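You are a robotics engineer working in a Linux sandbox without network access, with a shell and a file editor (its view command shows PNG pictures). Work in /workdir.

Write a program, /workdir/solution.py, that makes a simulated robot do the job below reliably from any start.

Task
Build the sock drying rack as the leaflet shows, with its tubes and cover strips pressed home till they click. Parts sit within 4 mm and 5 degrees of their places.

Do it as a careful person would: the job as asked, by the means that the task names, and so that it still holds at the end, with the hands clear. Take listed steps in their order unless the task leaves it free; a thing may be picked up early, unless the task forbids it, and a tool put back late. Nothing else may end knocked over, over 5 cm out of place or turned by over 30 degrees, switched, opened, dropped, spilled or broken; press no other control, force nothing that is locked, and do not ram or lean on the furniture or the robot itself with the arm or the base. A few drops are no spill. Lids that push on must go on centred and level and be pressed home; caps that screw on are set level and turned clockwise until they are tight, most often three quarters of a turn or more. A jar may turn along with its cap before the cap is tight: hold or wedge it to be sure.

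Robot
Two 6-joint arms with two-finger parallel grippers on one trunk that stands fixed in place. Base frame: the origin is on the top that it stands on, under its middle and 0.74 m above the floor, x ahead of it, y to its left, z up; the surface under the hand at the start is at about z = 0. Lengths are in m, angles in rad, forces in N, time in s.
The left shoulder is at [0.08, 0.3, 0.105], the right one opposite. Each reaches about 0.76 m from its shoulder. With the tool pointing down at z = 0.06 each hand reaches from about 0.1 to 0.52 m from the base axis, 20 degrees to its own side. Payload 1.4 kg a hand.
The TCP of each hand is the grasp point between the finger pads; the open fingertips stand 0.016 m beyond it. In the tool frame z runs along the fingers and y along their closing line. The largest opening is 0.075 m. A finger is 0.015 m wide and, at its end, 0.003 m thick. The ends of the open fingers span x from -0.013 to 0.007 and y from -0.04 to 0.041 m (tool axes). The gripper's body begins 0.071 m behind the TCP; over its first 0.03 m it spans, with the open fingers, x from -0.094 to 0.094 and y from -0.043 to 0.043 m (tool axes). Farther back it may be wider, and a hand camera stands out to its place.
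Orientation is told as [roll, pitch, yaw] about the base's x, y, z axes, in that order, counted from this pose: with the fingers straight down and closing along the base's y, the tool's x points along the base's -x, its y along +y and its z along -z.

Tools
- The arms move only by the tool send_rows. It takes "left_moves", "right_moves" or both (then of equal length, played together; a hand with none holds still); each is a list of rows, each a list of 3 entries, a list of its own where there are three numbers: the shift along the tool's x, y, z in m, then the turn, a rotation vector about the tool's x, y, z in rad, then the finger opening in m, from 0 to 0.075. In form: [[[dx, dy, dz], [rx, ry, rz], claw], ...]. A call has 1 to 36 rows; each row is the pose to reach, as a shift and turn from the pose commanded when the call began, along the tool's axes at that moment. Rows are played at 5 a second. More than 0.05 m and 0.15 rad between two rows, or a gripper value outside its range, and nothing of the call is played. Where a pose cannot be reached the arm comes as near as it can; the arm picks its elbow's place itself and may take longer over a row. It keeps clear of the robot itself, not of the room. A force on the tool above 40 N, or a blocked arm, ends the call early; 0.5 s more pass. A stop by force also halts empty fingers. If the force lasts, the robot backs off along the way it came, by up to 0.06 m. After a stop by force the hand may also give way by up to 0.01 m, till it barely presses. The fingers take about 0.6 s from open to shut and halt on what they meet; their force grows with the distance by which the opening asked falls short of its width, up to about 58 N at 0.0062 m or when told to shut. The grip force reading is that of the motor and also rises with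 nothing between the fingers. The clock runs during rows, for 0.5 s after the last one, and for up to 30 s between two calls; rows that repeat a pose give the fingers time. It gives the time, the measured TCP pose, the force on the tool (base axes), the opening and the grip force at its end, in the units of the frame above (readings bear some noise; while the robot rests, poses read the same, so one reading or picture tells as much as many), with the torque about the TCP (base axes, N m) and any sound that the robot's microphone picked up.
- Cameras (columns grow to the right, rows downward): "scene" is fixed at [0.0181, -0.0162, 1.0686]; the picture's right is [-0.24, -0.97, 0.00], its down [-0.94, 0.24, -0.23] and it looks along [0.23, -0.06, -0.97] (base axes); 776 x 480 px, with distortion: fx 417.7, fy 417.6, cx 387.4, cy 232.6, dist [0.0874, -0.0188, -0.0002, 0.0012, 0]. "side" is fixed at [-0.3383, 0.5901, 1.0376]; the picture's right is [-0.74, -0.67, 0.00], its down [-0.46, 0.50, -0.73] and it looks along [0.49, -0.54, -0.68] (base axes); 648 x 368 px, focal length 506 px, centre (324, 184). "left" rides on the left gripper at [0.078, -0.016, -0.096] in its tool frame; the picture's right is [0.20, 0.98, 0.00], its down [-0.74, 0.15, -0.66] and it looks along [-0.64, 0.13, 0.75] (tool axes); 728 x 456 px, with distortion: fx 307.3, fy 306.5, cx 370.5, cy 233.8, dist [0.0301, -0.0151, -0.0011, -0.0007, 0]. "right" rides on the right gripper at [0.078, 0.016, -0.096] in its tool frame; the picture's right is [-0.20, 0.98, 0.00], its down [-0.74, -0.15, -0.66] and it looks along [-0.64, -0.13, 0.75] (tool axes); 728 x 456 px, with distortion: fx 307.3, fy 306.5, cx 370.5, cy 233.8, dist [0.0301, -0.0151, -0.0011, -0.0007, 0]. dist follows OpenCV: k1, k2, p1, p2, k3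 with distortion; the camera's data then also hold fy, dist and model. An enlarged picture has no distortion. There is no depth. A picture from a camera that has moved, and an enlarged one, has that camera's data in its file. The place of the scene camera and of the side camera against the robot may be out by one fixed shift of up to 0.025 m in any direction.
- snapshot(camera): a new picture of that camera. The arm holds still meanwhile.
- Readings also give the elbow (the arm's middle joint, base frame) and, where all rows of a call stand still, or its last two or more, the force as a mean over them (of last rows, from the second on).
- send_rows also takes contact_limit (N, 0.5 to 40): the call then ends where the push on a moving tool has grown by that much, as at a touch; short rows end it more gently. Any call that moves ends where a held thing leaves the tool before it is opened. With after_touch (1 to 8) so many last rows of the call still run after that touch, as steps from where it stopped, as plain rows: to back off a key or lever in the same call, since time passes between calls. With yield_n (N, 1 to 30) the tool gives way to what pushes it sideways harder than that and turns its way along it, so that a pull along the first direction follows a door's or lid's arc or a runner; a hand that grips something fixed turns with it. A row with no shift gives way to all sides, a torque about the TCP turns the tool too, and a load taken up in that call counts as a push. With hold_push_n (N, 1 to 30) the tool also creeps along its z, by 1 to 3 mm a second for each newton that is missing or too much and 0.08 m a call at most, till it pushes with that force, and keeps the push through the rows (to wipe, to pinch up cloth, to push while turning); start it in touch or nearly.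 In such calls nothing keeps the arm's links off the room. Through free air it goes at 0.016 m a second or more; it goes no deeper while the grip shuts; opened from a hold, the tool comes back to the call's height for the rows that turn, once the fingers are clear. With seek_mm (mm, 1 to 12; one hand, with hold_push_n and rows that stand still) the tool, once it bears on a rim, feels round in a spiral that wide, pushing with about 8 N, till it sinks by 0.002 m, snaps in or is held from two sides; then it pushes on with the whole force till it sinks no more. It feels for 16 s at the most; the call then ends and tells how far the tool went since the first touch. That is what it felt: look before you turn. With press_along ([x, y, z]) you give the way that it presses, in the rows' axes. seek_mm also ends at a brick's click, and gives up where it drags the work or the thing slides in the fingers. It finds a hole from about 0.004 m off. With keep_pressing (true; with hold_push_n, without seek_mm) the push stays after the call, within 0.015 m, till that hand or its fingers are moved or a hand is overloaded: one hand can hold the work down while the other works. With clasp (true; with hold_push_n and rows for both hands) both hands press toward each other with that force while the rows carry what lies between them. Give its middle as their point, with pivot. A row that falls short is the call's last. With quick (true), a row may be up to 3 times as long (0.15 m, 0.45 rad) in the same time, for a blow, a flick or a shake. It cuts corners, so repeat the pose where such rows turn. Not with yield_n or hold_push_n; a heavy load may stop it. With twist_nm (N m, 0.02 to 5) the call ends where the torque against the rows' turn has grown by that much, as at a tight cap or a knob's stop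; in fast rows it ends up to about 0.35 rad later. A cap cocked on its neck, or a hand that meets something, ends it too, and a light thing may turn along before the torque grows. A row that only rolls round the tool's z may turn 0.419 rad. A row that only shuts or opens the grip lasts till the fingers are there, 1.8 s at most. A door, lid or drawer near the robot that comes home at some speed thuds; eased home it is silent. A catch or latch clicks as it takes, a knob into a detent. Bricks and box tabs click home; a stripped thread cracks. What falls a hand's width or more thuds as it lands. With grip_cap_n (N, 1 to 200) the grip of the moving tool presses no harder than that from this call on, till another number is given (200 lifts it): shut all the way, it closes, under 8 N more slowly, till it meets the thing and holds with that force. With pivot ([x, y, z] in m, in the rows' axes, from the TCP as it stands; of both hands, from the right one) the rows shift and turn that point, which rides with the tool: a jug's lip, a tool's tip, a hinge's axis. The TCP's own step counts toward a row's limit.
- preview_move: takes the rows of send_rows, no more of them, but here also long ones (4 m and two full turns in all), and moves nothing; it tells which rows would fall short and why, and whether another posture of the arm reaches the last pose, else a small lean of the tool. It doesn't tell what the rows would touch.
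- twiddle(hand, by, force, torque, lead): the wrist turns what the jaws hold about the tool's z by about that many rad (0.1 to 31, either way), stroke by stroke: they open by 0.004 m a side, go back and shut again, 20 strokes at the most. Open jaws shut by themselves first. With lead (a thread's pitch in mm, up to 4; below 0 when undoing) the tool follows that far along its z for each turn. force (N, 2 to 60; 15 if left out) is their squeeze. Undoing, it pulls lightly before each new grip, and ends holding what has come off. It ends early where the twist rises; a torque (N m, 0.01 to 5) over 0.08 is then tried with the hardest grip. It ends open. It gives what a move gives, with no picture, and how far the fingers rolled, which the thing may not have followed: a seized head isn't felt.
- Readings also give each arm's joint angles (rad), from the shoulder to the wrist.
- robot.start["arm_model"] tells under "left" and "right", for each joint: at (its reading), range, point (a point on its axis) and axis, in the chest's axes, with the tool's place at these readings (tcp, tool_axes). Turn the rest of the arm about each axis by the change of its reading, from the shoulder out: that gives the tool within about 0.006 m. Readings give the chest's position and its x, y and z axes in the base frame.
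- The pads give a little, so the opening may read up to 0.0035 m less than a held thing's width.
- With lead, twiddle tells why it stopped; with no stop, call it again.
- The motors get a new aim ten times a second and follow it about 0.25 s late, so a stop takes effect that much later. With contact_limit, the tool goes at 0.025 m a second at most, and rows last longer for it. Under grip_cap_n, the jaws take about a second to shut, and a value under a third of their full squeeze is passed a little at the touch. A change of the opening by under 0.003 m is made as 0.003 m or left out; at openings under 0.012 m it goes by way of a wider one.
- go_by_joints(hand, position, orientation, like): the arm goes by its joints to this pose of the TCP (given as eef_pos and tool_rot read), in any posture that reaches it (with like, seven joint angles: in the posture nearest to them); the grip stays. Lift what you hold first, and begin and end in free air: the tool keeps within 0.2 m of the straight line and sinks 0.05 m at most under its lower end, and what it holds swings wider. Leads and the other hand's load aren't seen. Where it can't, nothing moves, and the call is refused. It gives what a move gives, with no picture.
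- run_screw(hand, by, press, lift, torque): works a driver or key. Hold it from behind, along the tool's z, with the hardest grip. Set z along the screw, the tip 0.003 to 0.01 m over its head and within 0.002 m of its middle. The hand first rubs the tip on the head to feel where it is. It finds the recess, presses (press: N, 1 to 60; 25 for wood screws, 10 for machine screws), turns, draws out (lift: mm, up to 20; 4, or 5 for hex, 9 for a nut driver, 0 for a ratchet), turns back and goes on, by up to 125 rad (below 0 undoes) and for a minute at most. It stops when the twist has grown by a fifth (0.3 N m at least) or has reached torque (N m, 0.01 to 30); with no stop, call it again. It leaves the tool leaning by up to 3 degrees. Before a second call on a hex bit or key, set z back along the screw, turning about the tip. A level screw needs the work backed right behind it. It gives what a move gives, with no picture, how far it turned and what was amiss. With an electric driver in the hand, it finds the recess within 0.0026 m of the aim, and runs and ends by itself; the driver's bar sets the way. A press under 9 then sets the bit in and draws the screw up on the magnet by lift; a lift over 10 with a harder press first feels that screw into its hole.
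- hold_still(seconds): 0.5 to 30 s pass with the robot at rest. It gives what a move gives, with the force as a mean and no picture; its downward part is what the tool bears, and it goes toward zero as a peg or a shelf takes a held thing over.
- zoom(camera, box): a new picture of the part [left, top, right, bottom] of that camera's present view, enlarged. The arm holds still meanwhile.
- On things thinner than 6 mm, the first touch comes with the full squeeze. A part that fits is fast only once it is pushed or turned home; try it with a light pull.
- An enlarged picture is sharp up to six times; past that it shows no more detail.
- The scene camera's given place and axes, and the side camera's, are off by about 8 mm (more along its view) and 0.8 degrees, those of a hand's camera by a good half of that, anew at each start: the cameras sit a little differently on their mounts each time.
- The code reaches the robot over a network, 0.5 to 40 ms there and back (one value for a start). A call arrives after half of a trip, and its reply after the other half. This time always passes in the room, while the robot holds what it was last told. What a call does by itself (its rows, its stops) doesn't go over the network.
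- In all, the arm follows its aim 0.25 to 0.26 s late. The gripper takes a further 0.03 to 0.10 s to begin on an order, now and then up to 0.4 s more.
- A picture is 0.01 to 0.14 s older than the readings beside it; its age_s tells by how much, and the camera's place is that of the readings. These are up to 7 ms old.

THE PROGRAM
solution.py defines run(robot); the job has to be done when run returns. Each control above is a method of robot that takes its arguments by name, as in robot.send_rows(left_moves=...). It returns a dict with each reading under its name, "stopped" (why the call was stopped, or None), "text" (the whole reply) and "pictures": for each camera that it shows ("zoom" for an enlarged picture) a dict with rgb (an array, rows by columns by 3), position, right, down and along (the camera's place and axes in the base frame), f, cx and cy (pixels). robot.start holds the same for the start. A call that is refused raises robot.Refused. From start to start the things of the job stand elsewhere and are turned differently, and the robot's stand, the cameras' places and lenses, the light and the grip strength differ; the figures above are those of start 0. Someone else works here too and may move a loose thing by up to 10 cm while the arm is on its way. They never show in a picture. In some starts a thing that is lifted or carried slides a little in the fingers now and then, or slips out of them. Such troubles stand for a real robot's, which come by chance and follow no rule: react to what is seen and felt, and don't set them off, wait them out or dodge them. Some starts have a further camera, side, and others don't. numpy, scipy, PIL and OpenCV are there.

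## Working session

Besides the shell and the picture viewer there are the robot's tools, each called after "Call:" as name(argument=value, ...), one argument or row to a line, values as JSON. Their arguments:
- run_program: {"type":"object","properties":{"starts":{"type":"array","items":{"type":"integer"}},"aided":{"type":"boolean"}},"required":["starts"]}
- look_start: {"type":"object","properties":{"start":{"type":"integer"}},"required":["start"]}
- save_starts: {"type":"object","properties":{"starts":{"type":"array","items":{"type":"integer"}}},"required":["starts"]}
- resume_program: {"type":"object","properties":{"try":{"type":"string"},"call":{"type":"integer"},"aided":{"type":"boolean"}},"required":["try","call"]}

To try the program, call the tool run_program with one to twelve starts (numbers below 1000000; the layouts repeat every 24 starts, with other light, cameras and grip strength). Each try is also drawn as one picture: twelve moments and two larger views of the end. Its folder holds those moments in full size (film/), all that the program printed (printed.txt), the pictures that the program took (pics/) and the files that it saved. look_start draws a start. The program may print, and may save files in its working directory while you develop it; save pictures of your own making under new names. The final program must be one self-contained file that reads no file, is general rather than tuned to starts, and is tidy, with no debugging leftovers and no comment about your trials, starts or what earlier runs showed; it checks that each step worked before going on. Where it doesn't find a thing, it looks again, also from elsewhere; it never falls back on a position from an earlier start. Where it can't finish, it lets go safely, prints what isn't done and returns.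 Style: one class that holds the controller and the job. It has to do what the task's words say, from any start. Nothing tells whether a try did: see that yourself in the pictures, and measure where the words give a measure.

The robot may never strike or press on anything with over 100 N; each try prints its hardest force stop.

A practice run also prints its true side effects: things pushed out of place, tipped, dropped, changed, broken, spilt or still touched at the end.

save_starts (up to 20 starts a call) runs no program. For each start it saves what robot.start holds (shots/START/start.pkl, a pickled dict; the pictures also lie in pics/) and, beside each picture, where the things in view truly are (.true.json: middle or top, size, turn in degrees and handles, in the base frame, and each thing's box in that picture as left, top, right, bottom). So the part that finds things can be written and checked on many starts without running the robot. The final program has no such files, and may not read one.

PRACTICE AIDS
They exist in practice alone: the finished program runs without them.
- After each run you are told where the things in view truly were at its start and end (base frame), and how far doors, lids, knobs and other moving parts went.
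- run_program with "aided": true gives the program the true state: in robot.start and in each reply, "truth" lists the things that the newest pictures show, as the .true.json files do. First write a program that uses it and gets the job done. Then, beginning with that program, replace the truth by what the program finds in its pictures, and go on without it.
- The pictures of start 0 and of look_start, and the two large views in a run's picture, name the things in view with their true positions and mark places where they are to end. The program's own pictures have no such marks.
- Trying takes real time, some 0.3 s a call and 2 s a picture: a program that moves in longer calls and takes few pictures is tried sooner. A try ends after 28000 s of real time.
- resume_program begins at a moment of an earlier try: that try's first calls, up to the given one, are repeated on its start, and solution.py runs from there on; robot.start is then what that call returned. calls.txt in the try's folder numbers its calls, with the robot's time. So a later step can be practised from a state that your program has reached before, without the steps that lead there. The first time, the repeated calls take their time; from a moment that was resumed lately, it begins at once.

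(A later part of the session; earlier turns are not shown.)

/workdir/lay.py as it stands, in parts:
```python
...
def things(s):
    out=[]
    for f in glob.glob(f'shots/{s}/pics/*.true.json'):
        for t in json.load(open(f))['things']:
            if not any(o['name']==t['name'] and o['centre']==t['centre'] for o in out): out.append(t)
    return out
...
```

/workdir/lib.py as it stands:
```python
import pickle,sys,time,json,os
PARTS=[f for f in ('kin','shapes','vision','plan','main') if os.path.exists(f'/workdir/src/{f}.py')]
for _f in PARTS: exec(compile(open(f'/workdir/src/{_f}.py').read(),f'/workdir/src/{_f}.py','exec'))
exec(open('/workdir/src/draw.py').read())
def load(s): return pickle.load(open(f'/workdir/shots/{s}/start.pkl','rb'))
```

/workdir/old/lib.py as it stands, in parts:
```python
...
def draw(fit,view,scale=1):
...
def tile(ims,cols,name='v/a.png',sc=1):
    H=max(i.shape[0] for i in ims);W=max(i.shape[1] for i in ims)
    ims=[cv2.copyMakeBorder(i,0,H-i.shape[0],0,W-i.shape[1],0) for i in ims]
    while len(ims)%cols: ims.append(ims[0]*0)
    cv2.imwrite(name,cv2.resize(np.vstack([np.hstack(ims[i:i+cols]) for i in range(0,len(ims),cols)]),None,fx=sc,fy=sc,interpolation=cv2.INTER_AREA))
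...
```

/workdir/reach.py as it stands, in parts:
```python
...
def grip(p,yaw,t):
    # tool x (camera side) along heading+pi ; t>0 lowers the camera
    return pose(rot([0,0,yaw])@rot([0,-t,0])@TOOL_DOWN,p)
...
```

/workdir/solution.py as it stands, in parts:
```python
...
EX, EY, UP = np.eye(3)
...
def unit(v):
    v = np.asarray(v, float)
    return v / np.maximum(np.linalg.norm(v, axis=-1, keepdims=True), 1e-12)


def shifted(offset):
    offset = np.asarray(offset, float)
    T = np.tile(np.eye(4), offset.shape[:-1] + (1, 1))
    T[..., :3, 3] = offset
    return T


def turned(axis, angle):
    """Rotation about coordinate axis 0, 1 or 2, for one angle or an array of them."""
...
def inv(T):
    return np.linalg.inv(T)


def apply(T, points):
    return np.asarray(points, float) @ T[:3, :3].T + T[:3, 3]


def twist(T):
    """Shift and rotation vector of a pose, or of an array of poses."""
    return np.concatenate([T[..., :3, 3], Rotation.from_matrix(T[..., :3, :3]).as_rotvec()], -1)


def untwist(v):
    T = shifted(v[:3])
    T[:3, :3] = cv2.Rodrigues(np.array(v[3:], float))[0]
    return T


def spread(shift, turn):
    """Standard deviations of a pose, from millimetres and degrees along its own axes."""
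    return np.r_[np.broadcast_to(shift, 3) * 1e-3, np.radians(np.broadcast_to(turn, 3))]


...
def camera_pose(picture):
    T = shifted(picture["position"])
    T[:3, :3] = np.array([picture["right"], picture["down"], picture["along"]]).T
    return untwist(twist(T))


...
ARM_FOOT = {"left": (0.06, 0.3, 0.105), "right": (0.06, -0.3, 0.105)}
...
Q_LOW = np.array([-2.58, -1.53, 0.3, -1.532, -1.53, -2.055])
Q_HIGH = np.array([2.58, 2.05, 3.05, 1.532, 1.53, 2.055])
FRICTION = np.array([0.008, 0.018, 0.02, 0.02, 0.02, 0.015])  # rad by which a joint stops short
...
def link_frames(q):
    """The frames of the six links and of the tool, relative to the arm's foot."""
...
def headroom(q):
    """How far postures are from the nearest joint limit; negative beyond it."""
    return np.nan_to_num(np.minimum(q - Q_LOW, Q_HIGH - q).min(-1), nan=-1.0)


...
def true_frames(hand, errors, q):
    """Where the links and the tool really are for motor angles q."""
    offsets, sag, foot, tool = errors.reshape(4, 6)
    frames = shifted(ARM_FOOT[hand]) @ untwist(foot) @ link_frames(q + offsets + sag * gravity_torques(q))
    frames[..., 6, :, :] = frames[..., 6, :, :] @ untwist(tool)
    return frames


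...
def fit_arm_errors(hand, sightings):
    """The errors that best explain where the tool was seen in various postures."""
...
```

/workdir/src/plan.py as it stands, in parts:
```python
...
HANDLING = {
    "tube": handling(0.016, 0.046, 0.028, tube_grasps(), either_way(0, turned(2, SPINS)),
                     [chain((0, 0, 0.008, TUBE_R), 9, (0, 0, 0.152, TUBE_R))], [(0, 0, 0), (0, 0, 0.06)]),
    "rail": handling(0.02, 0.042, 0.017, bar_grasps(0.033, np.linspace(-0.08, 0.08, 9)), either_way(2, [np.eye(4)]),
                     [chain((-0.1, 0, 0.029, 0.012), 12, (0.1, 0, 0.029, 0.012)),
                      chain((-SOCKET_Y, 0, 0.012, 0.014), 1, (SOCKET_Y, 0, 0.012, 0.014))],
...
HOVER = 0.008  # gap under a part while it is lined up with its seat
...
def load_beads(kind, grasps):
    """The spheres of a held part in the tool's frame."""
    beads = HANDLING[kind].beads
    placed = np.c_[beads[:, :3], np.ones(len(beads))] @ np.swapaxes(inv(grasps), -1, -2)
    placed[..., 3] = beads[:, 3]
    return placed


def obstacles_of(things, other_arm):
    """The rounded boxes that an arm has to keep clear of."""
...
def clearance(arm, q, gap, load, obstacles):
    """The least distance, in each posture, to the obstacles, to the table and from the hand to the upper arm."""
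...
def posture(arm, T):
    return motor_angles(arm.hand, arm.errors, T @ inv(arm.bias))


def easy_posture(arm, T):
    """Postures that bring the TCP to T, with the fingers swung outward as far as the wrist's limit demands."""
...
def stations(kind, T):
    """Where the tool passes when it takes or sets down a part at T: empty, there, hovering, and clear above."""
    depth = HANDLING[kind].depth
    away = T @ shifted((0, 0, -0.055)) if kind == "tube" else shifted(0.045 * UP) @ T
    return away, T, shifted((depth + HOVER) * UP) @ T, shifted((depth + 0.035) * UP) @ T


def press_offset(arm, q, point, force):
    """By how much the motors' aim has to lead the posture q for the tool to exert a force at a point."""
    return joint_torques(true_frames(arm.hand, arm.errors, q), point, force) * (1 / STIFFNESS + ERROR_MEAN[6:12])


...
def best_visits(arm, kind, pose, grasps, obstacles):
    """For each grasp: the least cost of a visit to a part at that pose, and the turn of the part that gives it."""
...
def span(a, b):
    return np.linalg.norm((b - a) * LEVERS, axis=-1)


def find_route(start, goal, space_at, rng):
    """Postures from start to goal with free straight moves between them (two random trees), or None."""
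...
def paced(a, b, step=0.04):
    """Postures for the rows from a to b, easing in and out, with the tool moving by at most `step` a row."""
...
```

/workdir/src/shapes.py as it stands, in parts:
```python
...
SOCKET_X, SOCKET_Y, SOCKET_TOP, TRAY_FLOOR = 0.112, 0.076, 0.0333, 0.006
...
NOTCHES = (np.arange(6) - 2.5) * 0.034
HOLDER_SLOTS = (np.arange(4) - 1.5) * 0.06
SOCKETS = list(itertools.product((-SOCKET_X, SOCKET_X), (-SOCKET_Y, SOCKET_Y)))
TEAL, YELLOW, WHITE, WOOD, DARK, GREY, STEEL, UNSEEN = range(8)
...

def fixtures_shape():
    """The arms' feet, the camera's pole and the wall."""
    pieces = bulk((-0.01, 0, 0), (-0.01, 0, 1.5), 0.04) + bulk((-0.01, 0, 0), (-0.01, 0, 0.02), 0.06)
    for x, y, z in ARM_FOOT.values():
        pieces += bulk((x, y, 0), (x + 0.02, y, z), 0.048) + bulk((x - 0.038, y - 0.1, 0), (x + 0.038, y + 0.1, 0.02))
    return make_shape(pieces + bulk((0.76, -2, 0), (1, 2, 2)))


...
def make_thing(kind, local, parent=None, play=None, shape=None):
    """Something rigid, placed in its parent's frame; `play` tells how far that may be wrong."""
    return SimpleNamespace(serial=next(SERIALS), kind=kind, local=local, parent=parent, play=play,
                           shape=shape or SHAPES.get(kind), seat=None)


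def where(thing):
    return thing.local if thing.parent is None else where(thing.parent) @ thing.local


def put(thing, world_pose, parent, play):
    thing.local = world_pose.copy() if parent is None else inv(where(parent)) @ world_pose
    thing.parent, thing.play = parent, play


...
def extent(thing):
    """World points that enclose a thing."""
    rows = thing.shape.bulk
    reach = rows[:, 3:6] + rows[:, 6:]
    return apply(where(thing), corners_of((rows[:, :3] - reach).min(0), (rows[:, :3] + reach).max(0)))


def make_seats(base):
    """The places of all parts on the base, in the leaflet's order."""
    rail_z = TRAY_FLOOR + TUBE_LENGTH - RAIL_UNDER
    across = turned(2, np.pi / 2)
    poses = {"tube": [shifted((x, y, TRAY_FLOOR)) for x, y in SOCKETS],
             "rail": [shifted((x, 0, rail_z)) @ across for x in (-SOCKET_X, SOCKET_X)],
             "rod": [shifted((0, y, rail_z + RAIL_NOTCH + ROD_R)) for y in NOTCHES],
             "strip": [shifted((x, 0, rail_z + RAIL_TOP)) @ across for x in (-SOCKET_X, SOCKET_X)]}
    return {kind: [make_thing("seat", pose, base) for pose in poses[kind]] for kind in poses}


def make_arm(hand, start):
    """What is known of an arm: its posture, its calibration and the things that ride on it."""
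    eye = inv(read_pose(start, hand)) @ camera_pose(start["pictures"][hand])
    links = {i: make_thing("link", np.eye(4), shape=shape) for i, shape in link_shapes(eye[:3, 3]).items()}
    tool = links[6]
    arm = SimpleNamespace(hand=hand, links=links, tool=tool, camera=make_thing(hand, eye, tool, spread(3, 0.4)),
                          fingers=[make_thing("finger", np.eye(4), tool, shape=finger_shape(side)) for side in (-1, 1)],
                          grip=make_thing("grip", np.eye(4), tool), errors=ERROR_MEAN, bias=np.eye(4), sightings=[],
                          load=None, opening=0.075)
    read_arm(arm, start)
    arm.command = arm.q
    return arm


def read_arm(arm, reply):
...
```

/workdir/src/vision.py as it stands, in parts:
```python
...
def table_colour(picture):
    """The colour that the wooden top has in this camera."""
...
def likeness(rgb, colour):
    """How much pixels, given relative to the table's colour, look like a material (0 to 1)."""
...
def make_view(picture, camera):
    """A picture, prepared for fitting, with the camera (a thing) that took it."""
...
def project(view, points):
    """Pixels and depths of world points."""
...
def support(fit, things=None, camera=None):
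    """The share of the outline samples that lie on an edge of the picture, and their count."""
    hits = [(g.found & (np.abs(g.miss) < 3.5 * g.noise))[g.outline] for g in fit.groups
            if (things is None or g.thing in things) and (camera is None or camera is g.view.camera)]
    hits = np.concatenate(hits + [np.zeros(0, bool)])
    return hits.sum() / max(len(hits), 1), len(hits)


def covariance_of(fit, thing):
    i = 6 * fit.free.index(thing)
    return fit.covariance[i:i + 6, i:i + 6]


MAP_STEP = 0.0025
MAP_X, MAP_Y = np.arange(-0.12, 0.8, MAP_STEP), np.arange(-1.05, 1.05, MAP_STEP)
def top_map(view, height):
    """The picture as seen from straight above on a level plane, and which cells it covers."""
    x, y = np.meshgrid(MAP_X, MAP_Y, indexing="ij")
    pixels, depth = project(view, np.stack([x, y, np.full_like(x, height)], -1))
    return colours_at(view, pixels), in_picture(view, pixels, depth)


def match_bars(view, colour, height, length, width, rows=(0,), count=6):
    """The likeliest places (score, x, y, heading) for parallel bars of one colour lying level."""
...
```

```bash
cd /workdir
cat > src/main.py <<'EOF'


# ---------------------------------------------------------------- the job

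BAR_PATTERNS = {"base": (GREY, 0.01, 0.28, 0.21), "rail": (TEAL, 0.03, 0.215, 0.022),
                "strip": (YELLOW, 0.008, 0.215, 0.02), "rest": (WHITE, 0.024, 0.262, 0.009, NOTCHES),
                "holder": (WOOD, 0.022, 0.23, 0.062)}
KIT = ("base", "rail", "rail", "strip", "strip", "rest", "holder")
CARRIED = {"holder": [("tube", (x, 0, 0.005)) for x in HOLDER_SLOTS], "rest": [("rod", (0, y, 0.023)) for y in NOTCHES]}
PARKING_YAWS = (2.2, 1.1, 0.0)
SHAKE = FRICTION * (1, 1, -1, 1, 1, 1)


def on_table(shift, turn):
    return spread((shift, shift, 0.05), (0.02, 0.02, turn))


def play_of(thing, shift, turn):
    """How a thing may differ from where it is believed to be, given its looseness along the table."""
    if thing.kind == "tube":
        return spread((shift, shift, 0.3), (1, 1, 0.01))
    if thing.kind == "rod":
        return spread((2 * shift, shift, 0.3), (0.01, 0.1, turn))
    return on_table(shift, turn)


class RackBuilder:
    """Looks at the kit, calibrates the arms on it and puts the parts in one after the other."""

    def __init__(self, robot):
        self.robot = robot
        self.rng = np.random.default_rng(0)
        self.arms = [make_arm(hand, robot.start) for hand in ARM_FOOT]
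        self.scene = make_thing("scene", camera_pose(robot.start["pictures"]["scene"]), play=spread((8, 8, 20), 0.8))
        for camera in [self.scene] + [arm.camera for arm in self.arms]:
            camera.table = table_colour(robot.start["pictures"][camera.kind])
            camera.view = make_view(robot.start["pictures"][camera.kind], camera)
        self.things = [make_thing("fixtures", np.eye(4))]
        self.base, self.seats, self.clicks = None, {}, 0

    # ------------------------------------------------------------ moving

    def hear(self, reply):
        for arm in self.arms:
            read_arm(arm, reply)
        self.clicks += reply["text"].count("click")
        return reply

    def play(self, arm, postures, opening=None, **options):
        """Sends the arm through the postures, one a row."""
        arm.opening = arm.opening if opening is None else opening
        for first in range(0, len(postures), 36):
            batch = np.array(postures[first:first + 36])
            if headroom(batch).min() < -0.2:
                raise RuntimeError("a pose is out of reach")
            batch = np.clip(batch, Q_LOW, Q_HIGH)
            moves = twist(inv(link_frames(arm.command)[6]) @ link_frames(batch)[:, 6])
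            rows = [[move[:3].tolist(), move[3:].tolist(), float(arm.opening)] for move in moves]
            reply = self.hear(self.robot.send_rows(**{arm.hand + "_moves": rows}, **options))
            arm.command = arm.q if reply["stopped"] else batch[-1]
            if reply["stopped"]:
                raise RuntimeError(reply["stopped"])
        return reply

    def settle(self, arm, q, tries=1):
        """Shakes the joints out of their friction, ever less, so that they come to rest at q."""
        for attempt in range(tries):
            swings = [q + SHAKE * size * (-1) ** i for i, size in enumerate(np.linspace(1.6, 0.7, 8))]
            self.play(arm, paced(arm.command, q) + list(np.repeat(swings, 2, axis=0)) + [q])
            arm.command = q + (0.5 if attempt else 0.9) * (arm.q - q)
            miss = twist(inv(link_frames(q)[6]) @ link_frames(arm.q)[6])
            if np.linalg.norm(miss / spread(0.8, 0.4)) < 1:
                break

    def glide(self, arm, T, step=0.012):
        """Moves the tool straight to T, each joint's aim leading by its friction."""
        here = where(arm.tool)
        move = twist(inv(here) @ T)
        count = 2 + int(max(np.linalg.norm(move[:3]) / step, np.linalg.norm(move[3:]) / 0.06))
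        path = easy_posture(arm, np.array([here @ untwist(move * s) for s in np.linspace(0, 1, count + 1)[1:]]))
        lead = 0.85 * FRICTION * np.tanh(np.diff([arm.q, *path], axis=0) * count / 0.004)
        return self.play(arm, list(path + lead) + [path[-1] + lead[-1]])

    def other(self, arm):
        return self.arms[arm is self.arms[0]]

    def obstacles(self, arm, but=None):
        return obstacles_of([t for t in self.things if t is not arm.load and t is not but], self.other(arm))

    def space_for(self, arm):
        """A function that gives the arm's clearance in any postures, with what it holds now."""
        obstacles = self.obstacles(arm)
        load = arm.load and load_beads(arm.load.kind, inv(where(arm.load)) @ where(arm.tool))
        return lambda q: clearance(arm, q, max(arm.gap, arm.opening), load, obstacles)

    def travel(self, arm, goal):
        """Goes to a posture by a way that keeps clear of everything."""
        route = headroom(goal) > 0 and find_route(arm.q, goal, self.space_for(arm), self.rng)
        if not route:
            raise RuntimeError("there is no free way for the arm")
        route[0] = arm.command
        self.play(arm, sum((paced(a, b, 0.03 if arm.load else 0.04) for a, b in zip(route, route[1:])), []) + [goal] * 2)

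    def park(self, arm, yaw=PARKING_YAWS[0]):
        goal = np.array([yaw * np.sign(ARM_FOOT[arm.hand][1]), -0.3, 1.2, 1.3, 0, 0])
        if span(arm.command, goal) > 0.01:
            self.travel(arm, goal)

    def rise(self, arm):
        """Takes the hand straight up, above everything on the table."""
        self.glide(arm, shifted(max(0.3 - where(arm.tool)[2, 3], 0) * UP) @ where(arm.tool), 0.015)

    # ------------------------------------------------------------ looking

    def snapshot(self, camera):
        camera.view = make_view(self.robot.snapshot(camera=camera.kind)["pictures"][camera.kind], camera)
        return camera.view

    def close_up(self, camera, points):
        """An enlarged view of the surroundings of some points."""
        pixels, size = project(camera.view, points)[0], camera.view.size
        half = np.clip(((np.ptp(pixels, axis=0) + 16) / size).max(), 1 / 6, 1) * size / 2
        middle = np.clip((pixels.min(0) + pixels.max(0)) / 2, half, size - half)
        box = np.clip([middle - half, middle + half], 0, size).ravel().tolist()
        return make_view(self.robot.zoom(camera=camera.kind, box=box)["pictures"]["zoom"], camera)

    def occluders(self):
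        return self.things + [thing for arm in self.arms for thing in [*arm.links.values(), *arm.fingers]]

    def of_kind(self, *kinds):
        return [thing for thing in self.things if thing.kind in kinds]

    def discover(self, kind):
        """Looks for one more thing of a kind from above, and returns the view that shows it."""
        for score, x, y, heading in match_bars(self.scene.view, *BAR_PATTERNS[kind]):
            pose = shifted((x, y, 0)) @ turned(2, heading)
            if score < 0.3 or any(covers(thing, pose[:3, 3]) for thing in self.of_kind(kind, "base", "rest")):
                continue
            thing = make_thing(kind, pose, play=on_table(5, 2))
            group = [thing] + [make_thing(name, shifted(at), thing) for name, at in CARRIED.get(kind, ())]
            for part in group[1:]:
                part.play = play_of(part, 0.5, 0.3)
            view, unfitted = self.close_up(self.scene, np.vstack([extent(t) for t in group])), self.scene.local
            fit = fit_edges([view], group, group + [self.scene] * (kind == "base"), self.occluders() + group, 12)
            share, count = support(fit)
            if share > 0.55 and count > 40:
                self.things += group
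                return view
            self.scene.local = unfitted
        return None

    def survey(self):
        """Finds the whole kit from above, and with it the scene camera's true pose."""
        missing, fits = list(KIT), []
        for yaw in PARKING_YAWS:
            for arm in self.arms:
                self.park(arm, yaw)
            self.snapshot(self.scene)
            found = [self.discover(kind) for kind in missing]
            missing = [kind for kind, view in zip(missing, found) if view is None]
            if not fits and self.of_kind("base"):
                fits.append(fit_edges([view for view in found if view], self.things[1:],
                                      self.things[1:] + [self.scene], self.occluders(), 12))
            if not missing:
                break
        else:
            raise RuntimeError("not found: " + ", ".join(missing))
        self.base = self.of_kind("base")[0]
        self.seats = make_seats(self.base)
        self.things.append(make_thing("leaflet", leaflet_pose(self.scene.view, where(self.base)[:3, 3])))

    def look(self, arm, loose=(), above=None):
        """Fits the tool and the loose things to the hand's picture, and to a close-up from above of some points."""
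        views = [self.snapshot(arm.camera)] + ([] if above is None else [self.close_up(self.scene, above)])
        known = min(len(arm.sightings), 5)
        arm.tool.play = spread((12, 7, 5, 4, 3, 2)[known], (3.5, 2, 1.2, 0.9, 0.7, 0.5)[known])
        marks = self.of_kind("base", "rail", "strip") if known < 4 else self.things
        fit = fit_edges(views, marks, [arm.tool, *loose], self.occluders(), 9 if known > 3 else 14)
        share, count = support(fit, [t for t in self.of_kind("base", "rail", "strip", "rod") if t is not arm.load], arm.camera)
        covariance = covariance_of(fit, arm.tool)
        if share > 0.6 and count > 40 and np.all(np.diag(covariance) < (0.4 * arm.tool.play) ** 2):
            arm.sightings.append((arm.q, where(arm.tool), covariance))
            arm.errors = fit_arm_errors(arm.hand, arm.sightings)
        reckoned = true_frames(arm.hand, arm.errors, arm.q)[6]
        arm.bias = inv(reckoned) @ where(arm.tool) if share > 0.6 else np.eye(4)
        arm.tool.local = reckoned @ arm.bias
        return fit

    def viewpoints(self, arm, points, distance):
        """Free postures in which the hand's camera sees all the points, from about that distance."""
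        count = 6000
        ahead = unit(self.rng.normal((0, 0, -1.2), (1, 1, 0.3), (count, 3)))
        right = unit(np.cross(ahead, self.rng.normal(size=(count, 3))))
        eyes = shifted(points.mean(0) - ahead * distance * self.rng.uniform(0.8, 1.4, (count, 1)))
        eyes[:, :3, :3] = np.stack([right, np.cross(ahead, right), ahead], -1)
        eyes = eyes @ turned(0, -0.3)
        local = np.c_[points, np.ones(len(points))] @ inv(eyes).transpose(0, 2, 1)
        x, y = np.moveaxis(local[..., :2] / local[..., 2:3], -1, 0)
        q = posture(arm, eyes[np.all((np.abs(x) < 1) & (y > -0.65) & (y < 0.05), axis=1)] @ inv(arm.camera.local))
        q = q[(headroom(q) > 0.1) & (np.abs(q[:, 4]) < 0.9) & (q[:, 1:4].sum(1) < 3.3)][:300]
        return q[self.space_for(arm)(q) > 0.06] if len(q) else q

    def calibrate(self, arm):
        """Learns where the camera sits on the hand, then the arm's errors from views of the base."""
        fit_edges([arm.camera.view], arm.fingers, [arm.camera], arm.fingers, 12)
        choices = self.viewpoints(arm, apply(where(self.base), [(x, y, SOCKET_TOP) for x, y in SOCKETS]), 0.33)
        for _ in range(min(10, len(choices))):
            novelty = np.min([span(choices, q) for q, _, _ in arm.sightings] or [-np.abs(choices[:, 4:]).sum(1)], 0)
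            self.travel(arm, choices[novelty.argmax()])
            choices = np.delete(choices, novelty.argmax(), 0)
            self.look(arm)
            if len(arm.sightings) == 5:
                break
        self.park(arm)

    # ------------------------------------------------------------ handling parts

    def choose(self, kind):
        """The next part of a kind to put in: with which arm, by which grasp, and where."""
        how = HANDLING[kind]
        parts = [part for part in self.of_kind(kind) if not part.seat]
        seats = [seat for seat in self.seats[kind] if not any(part.seat is seat for part in self.things)]
        costs = []
        for arm in self.arms:
            take = [best_visits(arm, kind, where(part), how.grasps, self.obstacles(arm, part))[0] for part in parts]
            give = [best_visits(arm, kind, where(seat), how.grasps, self.obstacles(arm))[0] for seat in seats]
            costs.append(np.array(take)[:, None] + give + how.awkward)
        costs = np.minimum(np.moveaxis(costs, 0, 2), 1e3)
        i, j = min(zip(*linear_sum_assignment(costs.min((2, 3)))), key=lambda pair: costs[pair].min())
        side, grasp = np.unravel_index(costs[i, j].argmin(), costs.shape[2:])
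        return self.arms[side], parts[i], how.grasps[grasp], seats[j]

    def best_turn(self, arm, part, pose, grasp):
        cost, turn = best_visits(arm, part.kind, pose, grasp[None], self.obstacles(arm, part))
        if np.isinf(cost[0]):
            raise RuntimeError("the place is out of reach")
        return turn[0]

    def pick(self, arm, part, grasp):
        how = HANDLING[part.kind]
        hold = self.best_turn(arm, part, where(part), grasp) @ grasp
        arm.opening = how.opening
        ready = easy_posture(arm, stations(part.kind, where(part) @ hold)[0])
        self.travel(arm, ready)
        self.settle(arm, ready, 2)
        part.play = play_of(part, 2, 1)
        self.look(arm, [part])
        self.glide(arm, where(part) @ hold)
        slip = twist(inv(where(part) @ hold) @ where(arm.tool))
        self.play(arm, [arm.q] * 4, 0)
        arm.grip.local = np.eye(4)
        put(part, where(arm.tool) @ inv(hold @ untwist(slip * (1, 0, 1, 0, 1, 0))), arm.grip, None)
        arm.load = part
        self.glide(arm, stations(part.kind, where(arm.tool))[3])
        arm.grip.play = spread((2, 0.4, 2), (0.6, 2, 0.6))
        self.look(arm, [arm.grip])

    def misplacement(self, part, pose):
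        """How far the part's mating ends are from where they would be in a pose."""
        ends = HANDLING[part.kind].ends
        return apply(where(part), ends) - apply(pose, ends)

    def grasp_of(self, arm):
        return inv(where(arm.load)) @ where(arm.tool)

    def press(self, arm, T, point, force):
        q = posture(arm, T)
        aim = q + press_offset(arm, q, point, -force * UP)
        return self.play(arm, paced(arm.command, aim, 0.008) + [aim] * 2)

    def place(self, arm, part, seat):
        how = HANDLING[part.kind]
        turn = self.best_turn(arm, part, where(seat), self.grasp_of(arm))
        self.travel(arm, easy_posture(arm, stations(part.kind, where(seat) @ turn @ self.grasp_of(arm))[3]))
        for _ in range(4):
            hover = shifted((how.depth + HOVER) * UP) @ where(seat) @ turn
            self.settle(arm, posture(arm, hover @ self.grasp_of(arm)), 3)
            self.base.play = on_table(0.5, 0.2)
            arm.grip.play = spread((2, 0.4, 2), (0.6, 2, 0.6))
            self.look(arm, [arm.grip, self.base], np.vstack([extent(self.base), extent(part)]))
            if np.abs(self.misplacement(part, where(seat) @ turn)[:, :2]).max() < 0.001:
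                break
        T = where(seat) @ turn @ self.grasp_of(arm)
        self.glide(arm, T, 0.006)
        if part.kind == "tube":
            for force in (6, 12, 18, 25, 32):
                clicks = self.clicks
                self.press(arm, T, where(seat)[:3, 3], force)
                if self.clicks > clicks:
                    break
        self.play(arm, paced(arm.command, arm.q, 0.015))
        self.play(arm, [arm.q] * 3, how.opening)
        put(part, where(seat) @ turn, self.base, spread(1.5, 1))
        arm.load, part.seat = None, seat
        self.glide(arm, stations(part.kind, where(arm.tool))[0])
        self.look(arm, [part])

    def build(self):
        for arm in self.arms:
            self.rise(arm)
        self.survey()
        for arm in self.arms:
            self.calibrate(arm)
        for kind, seats in self.seats.items():
            for _ in seats:
                arm, part, grasp, seat = self.choose(kind)
                self.park(self.other(arm))
                self.pick(arm, part, grasp)
                self.place(arm, part, seat)
                self.park(arm)


def run(robot):
    RackBuilder(robot).build()
EOF
cat >> src/vision.py <<'EOF'


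def leaflet_pose(view, base_centre):
    """Where the leaflet stands: its lower edge is the nearest long white border behind the base."""
    for score, x, y, heading in match_bars(view, WHITE, 0.02, 0.42, 0.04):
        if score > 0.1 and base_centre[0] + 0.12 < x < 0.68 and abs(y - base_centre[1]) < 0.3 and np.sin(heading) > 0.8:
            return shifted((x - 0.03, y, 0)) @ turned(2, heading + np.pi)
    return shifted(base_centre + 0.25 * EX) @ turned(2, -np.pi / 2)
EOF
python3 - <<'EOF'
s=open('/workdir/src/shapes.py').read()
s=s.replace('''def make_seats(base):''','''def covers(thing, point):
    """Whether a point lies within a thing's outline, seen along the thing's z."""
    corners = apply(inv(where(thing)), extent(thing))
    return np.all(np.abs(apply(inv(where(thing)), point))[:2] < corners.max(0)[:2] + 0.004)


def make_seats(base):''')
open('/workdir/src/shapes.py','w').write(s)
EOF
cat > src/dev.py <<'EOF'

# ======== dev only
import pickle,time,traceback,os
np.set_printoptions(precision=1,suppress=True,linewidth=170)
DEV=SimpleNamespace(truth=[],n=0,b=None,t=0,calls=0,t0=time.time(),out=open('log.txt','w',buffering=1))
def say(*a): print(f'[{DEV.calls} {DEV.t:.0f}s]',*a,file=DEV.out)
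NAMES={'rack base':('base',.017),'notched rail':('rail',.0235),'cover strip':('strip',.005),'drying rod':('rod',0),'upright tube':('tube',.08),'tube holder':('holder',.016)}
def mid(t): return apply(where(t),[0,0,dict(NAMES.values()).get(t.kind,0)])
def versus(t):
    c=[x for x in DEV.truth if NAMES.get(x['name'],'?')[0]==t.kind]
    if not c: return f'{t.kind}@{mid(t)*1000}'
    x=min(c,key=lambda x:np.linalg.norm(x['centre']-mid(t)))
    return f"{t.kind} true {np.array(x['centre'])*1000} tilt {x['tilt']} est-true {(mid(t)-x['centre'])*1000}"
class Spy:
    def __init__(s,r): s.r=r;s.start=r.start;s.Refused=r.Refused
    def __getattr__(s,n):
        def f(**k):
            r=getattr(s.r,n)(**k);DEV.calls+=1;DEV.t=r.get('time',DEV.t)
            if r.get('truth') and r.get('pictures'): DEV.truth=r['truth']
            extra=[l for l in r['text'].split('\n') if not l.startswith(('time','left_','right_','chest','taken','left joints allow','right joints allow','stops so far'))]
            if extra and n not in('zoom',): say('TEXT',n,extra)
            return r
        return f
_fit=fit_edges
def fit_edges(views,things,free,occ,rounds=9):
    before=[t.local for t in free];F=_fit(views,things,free,occ,rounds);DEV.n+=1
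    os.makedirs('fits',exist_ok=True);tile([draw(F,v) for v in views],min(2,len(views)),f'fits/{DEV.n:03d}.jpg')
    sup={}
    for g in F.groups: sup.setdefault((g.view.camera,),None) if 0 else None
    kinds=sorted({t.kind for t in things})
    say(f'  fit {DEV.n}',' | '.join(c.kind+': '+' '.join('%s %.2f/%d'%(k,*s) for k in kinds for s in[support(F,[t for t in things if t.kind==k],c)] if s[1]) for c in {id(v.camera):v.camera for v in views}.values()))
    for t,b in list(zip(free,before))[-4:]: say('     ',t.kind,twist(inv(b)@t.local)*1000,'+-',np.sqrt(np.diag(covariance_of(F,t)))*1000)
    return F
def wrap(name,after=None,before=None):
    f=getattr(RackBuilder,name)
    def g(self,*a,**k):
        if before: before(self,*a,**k)
        r=f(self,*a,**k)
        if after: after(self,r,*a,**k)
        return r
    setattr(RackBuilder,name,g)
def dpose(A,B): return np.r_[B[:3,3]-A[:3,3],twist(B@inv(A))[3:]]*1000
wrap('survey',lambda s,r:[say(versus(t)) for DEV.truth in[s.robot.start.get('truth',[])] for t in s.things[1:]])
wrap('calibrate',lambda s,r,a:say('errors',a.hand,len(a.sightings),a.errors*1000))
wrap('settle',lambda s,r,a,q,*k:say('settle',dpose(link_frames(q)[6],link_frames(a.q)[6])))
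wrap('glide',lambda s,r,a,T,*k,**kw:say('glide',dpose(T,where(a.tool)),'F',r[a.hand+'_ft_force'],'gap',a.gap))
wrap('press',lambda s,r,a,T,p,f:say('press',f,dpose(T,where(a.tool)),'F',r[a.hand+'_mean force']))
wrap('look',lambda s,r,a,loose=(),*k,**kw:[say('   ',versus(t)) for t in [*loose,a.load] if t and t.shape])
wrap('misplacement',lambda s,r,*a:say('misplaced',r.ravel()*1000))
wrap('pick',before=lambda s,a,p,g:say('==== PICK',a.hand,p.kind,mid(p)*1000,'grasp',g[:3,3]*1000,np.degrees(np.arctan2(g[0,2],-g[2,2])).round()))
wrap('place',lambda s,r,a,p,t:say('==== PLACED',p.kind,apply(inv(where(t)),mid(p))*1000),lambda s,a,p,t:say('==== PLACE',p.kind,t.local[:3,3]*1000))
_run=run
def run(robot):
    try: _run(Spy(robot))
    except Exception: say(traceback.format_exc());print(traceback.format_exc()[-600:])
    print('real',round(time.time()-DEV.t0),'cpu',round(time.process_time()))
EOF
cat > mk.sh <<'EOF'
#!/bin/bash
# mk.sh [dev [extra files]] | final
cd /workdir
if [ "$1" = final ]; then cat src/{kin,shapes,vision,plan,main}.py > solution.py
else shift; cat src/{kin,shapes,vision,plan,main,draw,dev}.py "$@" > solution.py; fi
python3 -m py_compile solution.py && wc -l solution.py
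EOF
chmod +x mk.sh; ./mk.sh dev
cat > t1.py <<'EOF'
from lib import *
from lay import things
ims=[]
for s in range(24):
    p=load(s)['pictures']['scene'];c=make_thing('camera',camera_pose(p));c.table=table_colour(p);v=make_view(p,c);T=things(s)
    b=np.array([t['centre'] for t in T if t['name']=='rack base'][0])
    L=leaflet_pose(v,b);im=p['rgb'][...,::-1].copy()
    cv2.polylines(im,[project(v,apply(L,[(-.21,0,0),(.21,0,0),(.21,.15,.265),(-.21,.15,.265)]))[0].astype(np.int32)],True,(0,0,255),2);ims.append(im)
    print(s,L[:2,3],b[:2],[np.round(r,2) for r in match_bars(v, WHITE, 0.02, 0.42, 0.04)[:3]])
tile(ims,4,sc=.5)
EOF
python3 t1.py
```

```text
1301 solution.py
0 [ 0.56 -0.19] [ 0.31 -0.19] [array([ 0.49,  0.78, -0.12,  1.57]), array([0.48, 0.7 , 0.77, 0.52]), array([ 0.45,  0.25, -0.86,  1.94])]
1 [0.61 0.23] [0.36 0.23] [array([0.43, 0.78, 0.19, 1.57]), array([0.42, 0.71, 0.29, 1.31]), array([0.36, 0.42, 0.47, 0.  ])]
2 [0.63 0.06] [0.27 0.07] [array([0.52, 0.78, 0.03, 1.57]), array([0.43, 0.13, 0.42, 0.84]), array([ 0.36,  0.43, -0.37,  0.  ])]
3 [ 0.5  -0.17] [ 0.25 -0.17] [array([ 0.55,  0.78, -0.13,  1.57]), array([ 0.43,  0.29, -0.56,  2.09]), array([0.42, 0.13, 0.39, 0.99])]
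4 [0.61 0.12] [0.36 0.12] [array([ 0.43,  0.19, -0.55,  2.09]), array([0.38, 0.72, 0.12, 1.31]), array([0.38, 0.24, 0.48, 1.05])]
5 [ 0.53 -0.19] [ 0.28 -0.19] [array([ 0.57,  0.78, -0.13,  1.57]), array([ 0.44,  0.17, -0.49,  2.04]), array([ 0.4 ,  0.69, -0.17,  1.57])]
6 [ 0.54 -0.03] [ 0.34 -0.13] [array([ 0.4 ,  0.19, -0.64,  2.25]), array([0.4 , 0.42, 0.52, 0.05]), array([0.38, 0.69, 0.06, 1.31])]
7 [0.54 0.01] [ 0.34 -0.03] [array([0.53, 0.78, 0.08, 1.57]), array([0.39, 0.71, 0.13, 1.41]), array([0.38, 0.51, 0.49, 0.  ])]
8 [0.57 0.13] [0.32 0.13] [array([0.41, 0.25, 0.71, 1.1 ]), array([0.41, 0.71, 0.25, 1.31]), array([0.4 , 0.34, 0.79, 0.89])]
9 [0.62 0.13] [0.24 0.  ] [array([0.48, 0.78, 0.05, 1.57]), array([ 0.44,  0.24, -0.5 ,  2.36]), array([0.38, 0.65, 0.13, 1.52])]
10 [ 0.61 -0.12] [ 0.24 -0.34] [array([ 0.49,  0.76, -0.23,  1.78]), array([ 0.46,  0.64, -0.12,  1.31]), array([ 0.39,  0.45, -0.27,  3.09])]
11 [ 0.6  -0.28] [ 0.28 -0.23] [array([ 0.43,  0.78, -0.44,  1.57]), array([ 0.39,  0.69, -0.11,  2.98]), array([ 0.39,  0.63, -0.28,  1.2 ])]
12 [ 0.57 -0.34] [ 0.32 -0.34] [array([ 0.48,  0.78, -0.25,  1.57]), array([ 0.46,  0.61, -0.43,  0.  ]), array([0.43, 0.19, 0.55, 1.05])]
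13 [0.53 0.29] [0.31 0.24] [array([0.5 , 0.77, 0.36, 1.52]), array([ 0.42,  0.42, -0.57,  2.88]), array([0.41, 0.19, 0.53, 0.89])]
14 [ 0.61 -0.16] [ 0.29 -0.33] [array([ 0.37,  0.5 , -0.29,  2.93]), array([ 0.37,  0.75, -0.22,  1.78]), array([ 0.36,  0.51, -0.24,  0.1 ])]
15 [ 0.57 -0.31] [ 0.32 -0.31] [array([ 0.38,  0.74, -0.45,  1.57]), array([ 0.36,  0.68, -0.32,  1.57]), array([0.33, 0.32, 0.38, 0.16])]
16 [0.49 0.1 ] [0.24 0.1 ] [array([0.55, 0.78, 0.06, 1.57]), array([0.36, 0.46, 0.29, 3.09]), array([0.34, 0.53, 0.32, 0.1 ])]
17 [ 0.66 -0.  ] [ 0.41 -0.  ] [array([ 0.56,  0.78, -0.07,  1.57]), array([0.42, 0.05, 0.3 , 0.89]), array([0.4 , 0.69, 0.01, 1.47])]
18 [ 0.51 -0.27] [ 0.26 -0.27] [array([ 0.58,  0.78, -0.31,  1.57]), array([ 0.39,  0.69, -0.34,  1.52]), array([0.35, 0.09, 0.36, 0.94])]
19 [ 0.63 -0.31] [ 0.32 -0.24] [array([0.51, 0.68, 0.64, 0.68]), array([ 0.44,  0.78, -0.47,  1.57]), array([ 0.43,  0.66, -0.31,  1.47])]
20 [0.45 0.01] [0.2  0.01] [array([0.57, 0.78, 0.18, 1.57]), array([ 0.38,  0.48, -0.3 ,  3.09]), array([ 0.37,  0.56, -0.27,  0.16])]
21 [0.6  0.17] [0.35 0.17] [array([0.44, 0.78, 0.25, 1.57]), array([0.41, 0.48, 0.25, 3.04]), array([ 0.39,  0.13, -0.45,  2.25])]
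22 [0.62 0.02] [0.31 0.13] [array([0.43, 0.7 , 0.01, 1.52]), array([ 0.41,  0.4 , -0.55,  3.09]), array([0.39, 0.26, 0.7 , 0.89])]
23 [0.61 0.06] [0.32 0.02] [array([0.42, 0.64, 0.06, 1.52]), array([ 0.41,  0.74, -0.11,  1.57]), array([0.39, 0.7 , 0.06, 1.52])]
```

View /workdir/v/a.png

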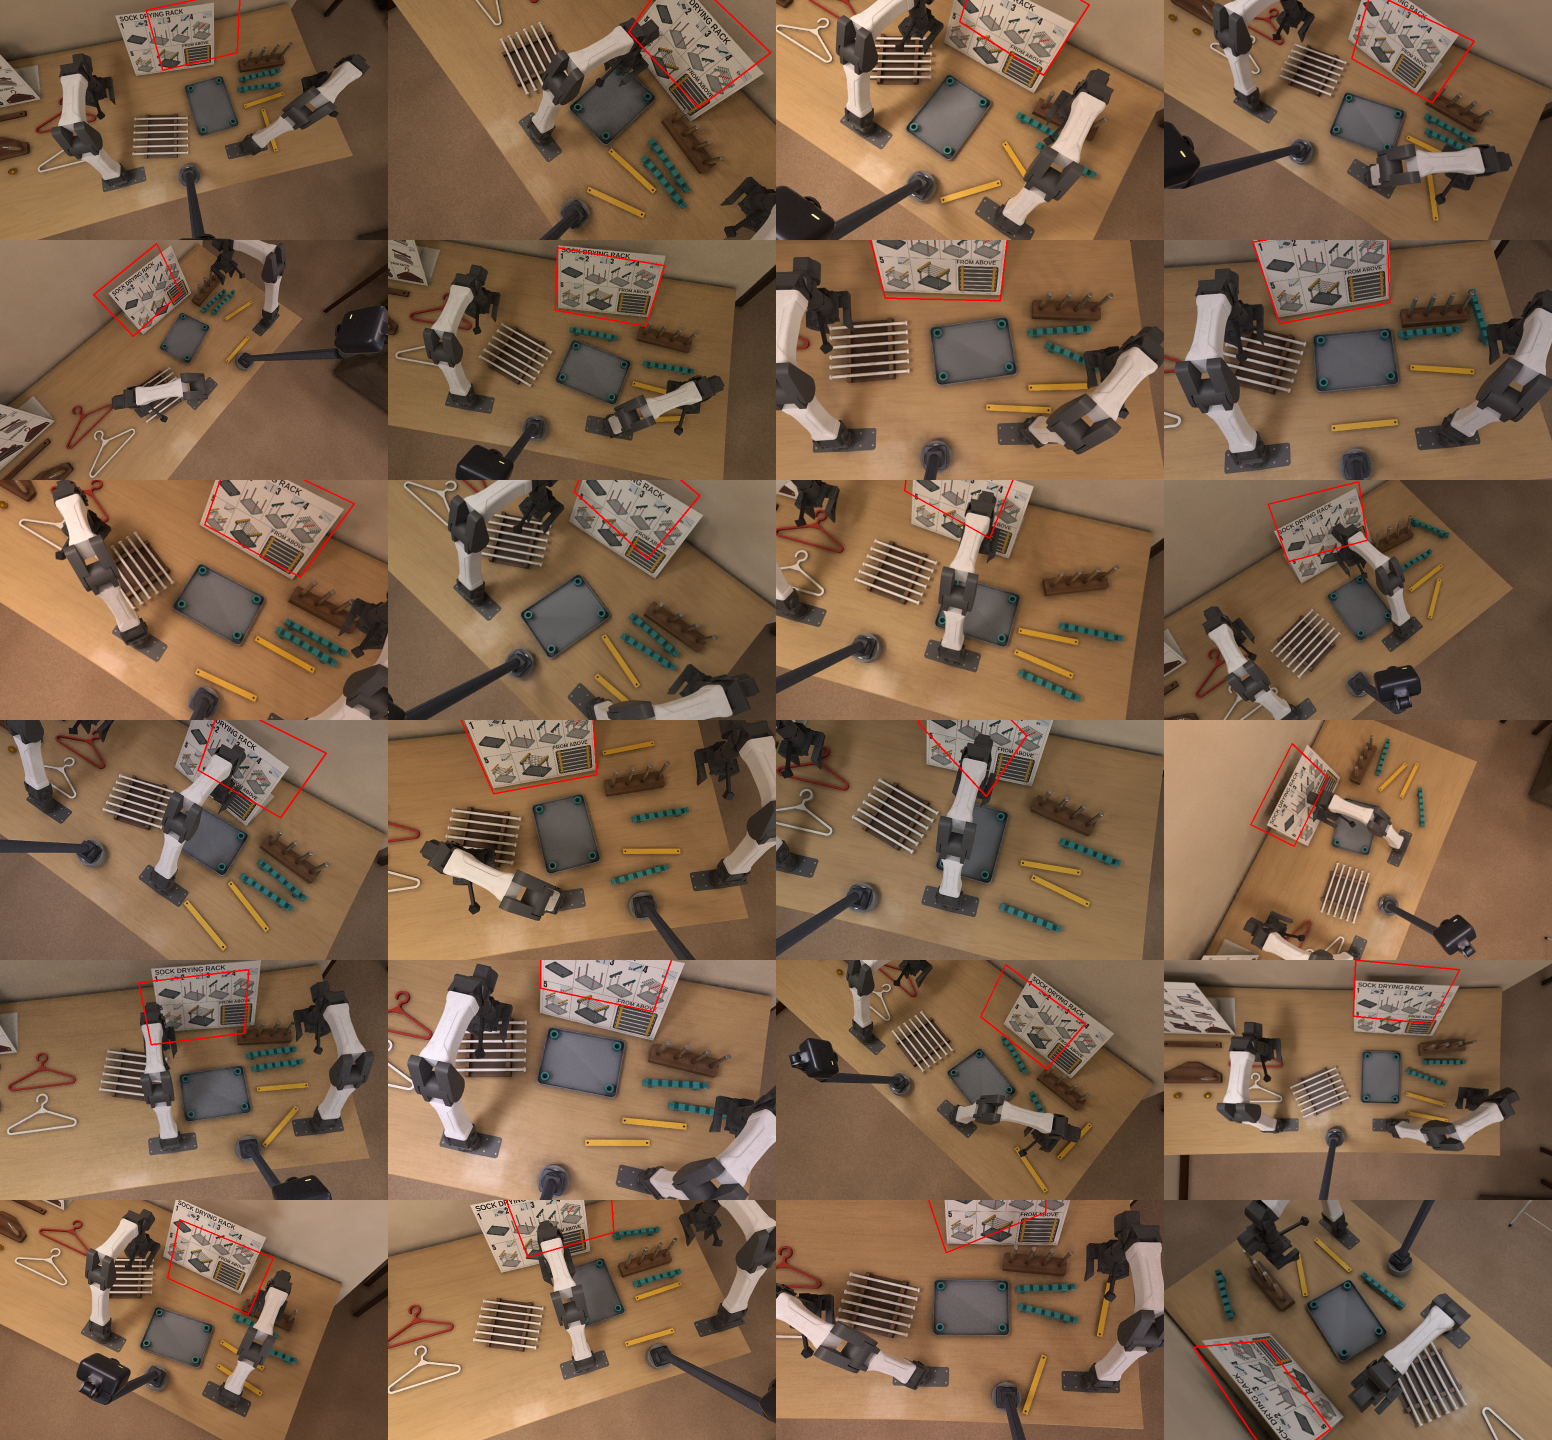

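```bash
cd /workdir && python3 - <<'EOF'
s=open('/workdir/src/vision.py').read()
s=s[:s.index('def leaflet_pose')]+'''def leaflet_pose(view, base_centre):
    """Where the leaflet stands behind the base: a wide pale patch with bare wood in front of it and beside it."""
    rgb, covered = top_map(view, 0.01)
    pale = np.float32(np.where(covered, np.maximum(likeness(rgb, GREY), likeness(rgb, WHITE)), 0.5))
    behind, beside = np.mgrid[-24:25, -100:101] * MAP_STEP
    inside = (behind >= 0) & (np.abs(beside) < 0.215)
    around = (behind > -0.025) & ~inside
    score = cv2.filter2D(pale, -1, np.float32(inside / inside.sum() - around / around.sum()))
    score[(MAP_X[:, None] < base_centre[0] + 0.1) | (np.abs(MAP_Y - base_centre[1]) > 0.3)] = -1
    i, j = np.unravel_index(score.argmax(), score.shape)
    return shifted((MAP_X[i] - 0.015, MAP_Y[j], 0)) @ turned(2, -np.pi / 2)
'''
open('/workdir/src/vision.py','w').write(s)
EOF
sed -i 's/,\[np.round(r,2) for r in match_bars(v, WHITE, 0.02, 0.42, 0.04)\[:3\]\])/,end=";")/; s/sc=.5/sc=.36/' t1.py; python3 t1.py; ./mk.sh dev
```

```text
0 [ 0.53 -0.05] [ 0.31 -0.19];1 [0.55 0.28] [0.36 0.23];2 [0.51 0.06] [0.27 0.07];3 [ 0.54 -0.09] [ 0.25 -0.17];4 [0.57 0.07] [0.36 0.12];5 [ 0.54 -0.2 ] [ 0.28 -0.19];6 [ 0.54 -0.03] [ 0.34 -0.13];7 [0.54 0.02] [ 0.34 -0.03];8 [0.54 0.15] [0.32 0.13];9 [0.52 0.07] [0.24 0.  ];10 [ 0.49 -0.21] [ 0.24 -0.34];11 [ 0.51 -0.28] [ 0.28 -0.23];12 [ 0.47 -0.24] [ 0.32 -0.34];13 [0.53 0.29] [0.31 0.24];14 [ 0.55 -0.28] [ 0.29 -0.33];15 [ 0.5  -0.35] [ 0.32 -0.31];16 [0.53 0.03] [0.24 0.1 ];17 [ 0.54 -0.03] [ 0.41 -0.  ];18 [ 0.55 -0.38] [ 0.26 -0.27];19 [ 0.54 -0.32] [ 0.32 -0.24];20 [0.53 0.08] [0.2  0.01];21 [0.55 0.31] [0.35 0.17];22 [ 0.55 -0.  ] [0.31 0.13];23 [0.55 0.05] [0.32 0.02];1306 solution.py
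```

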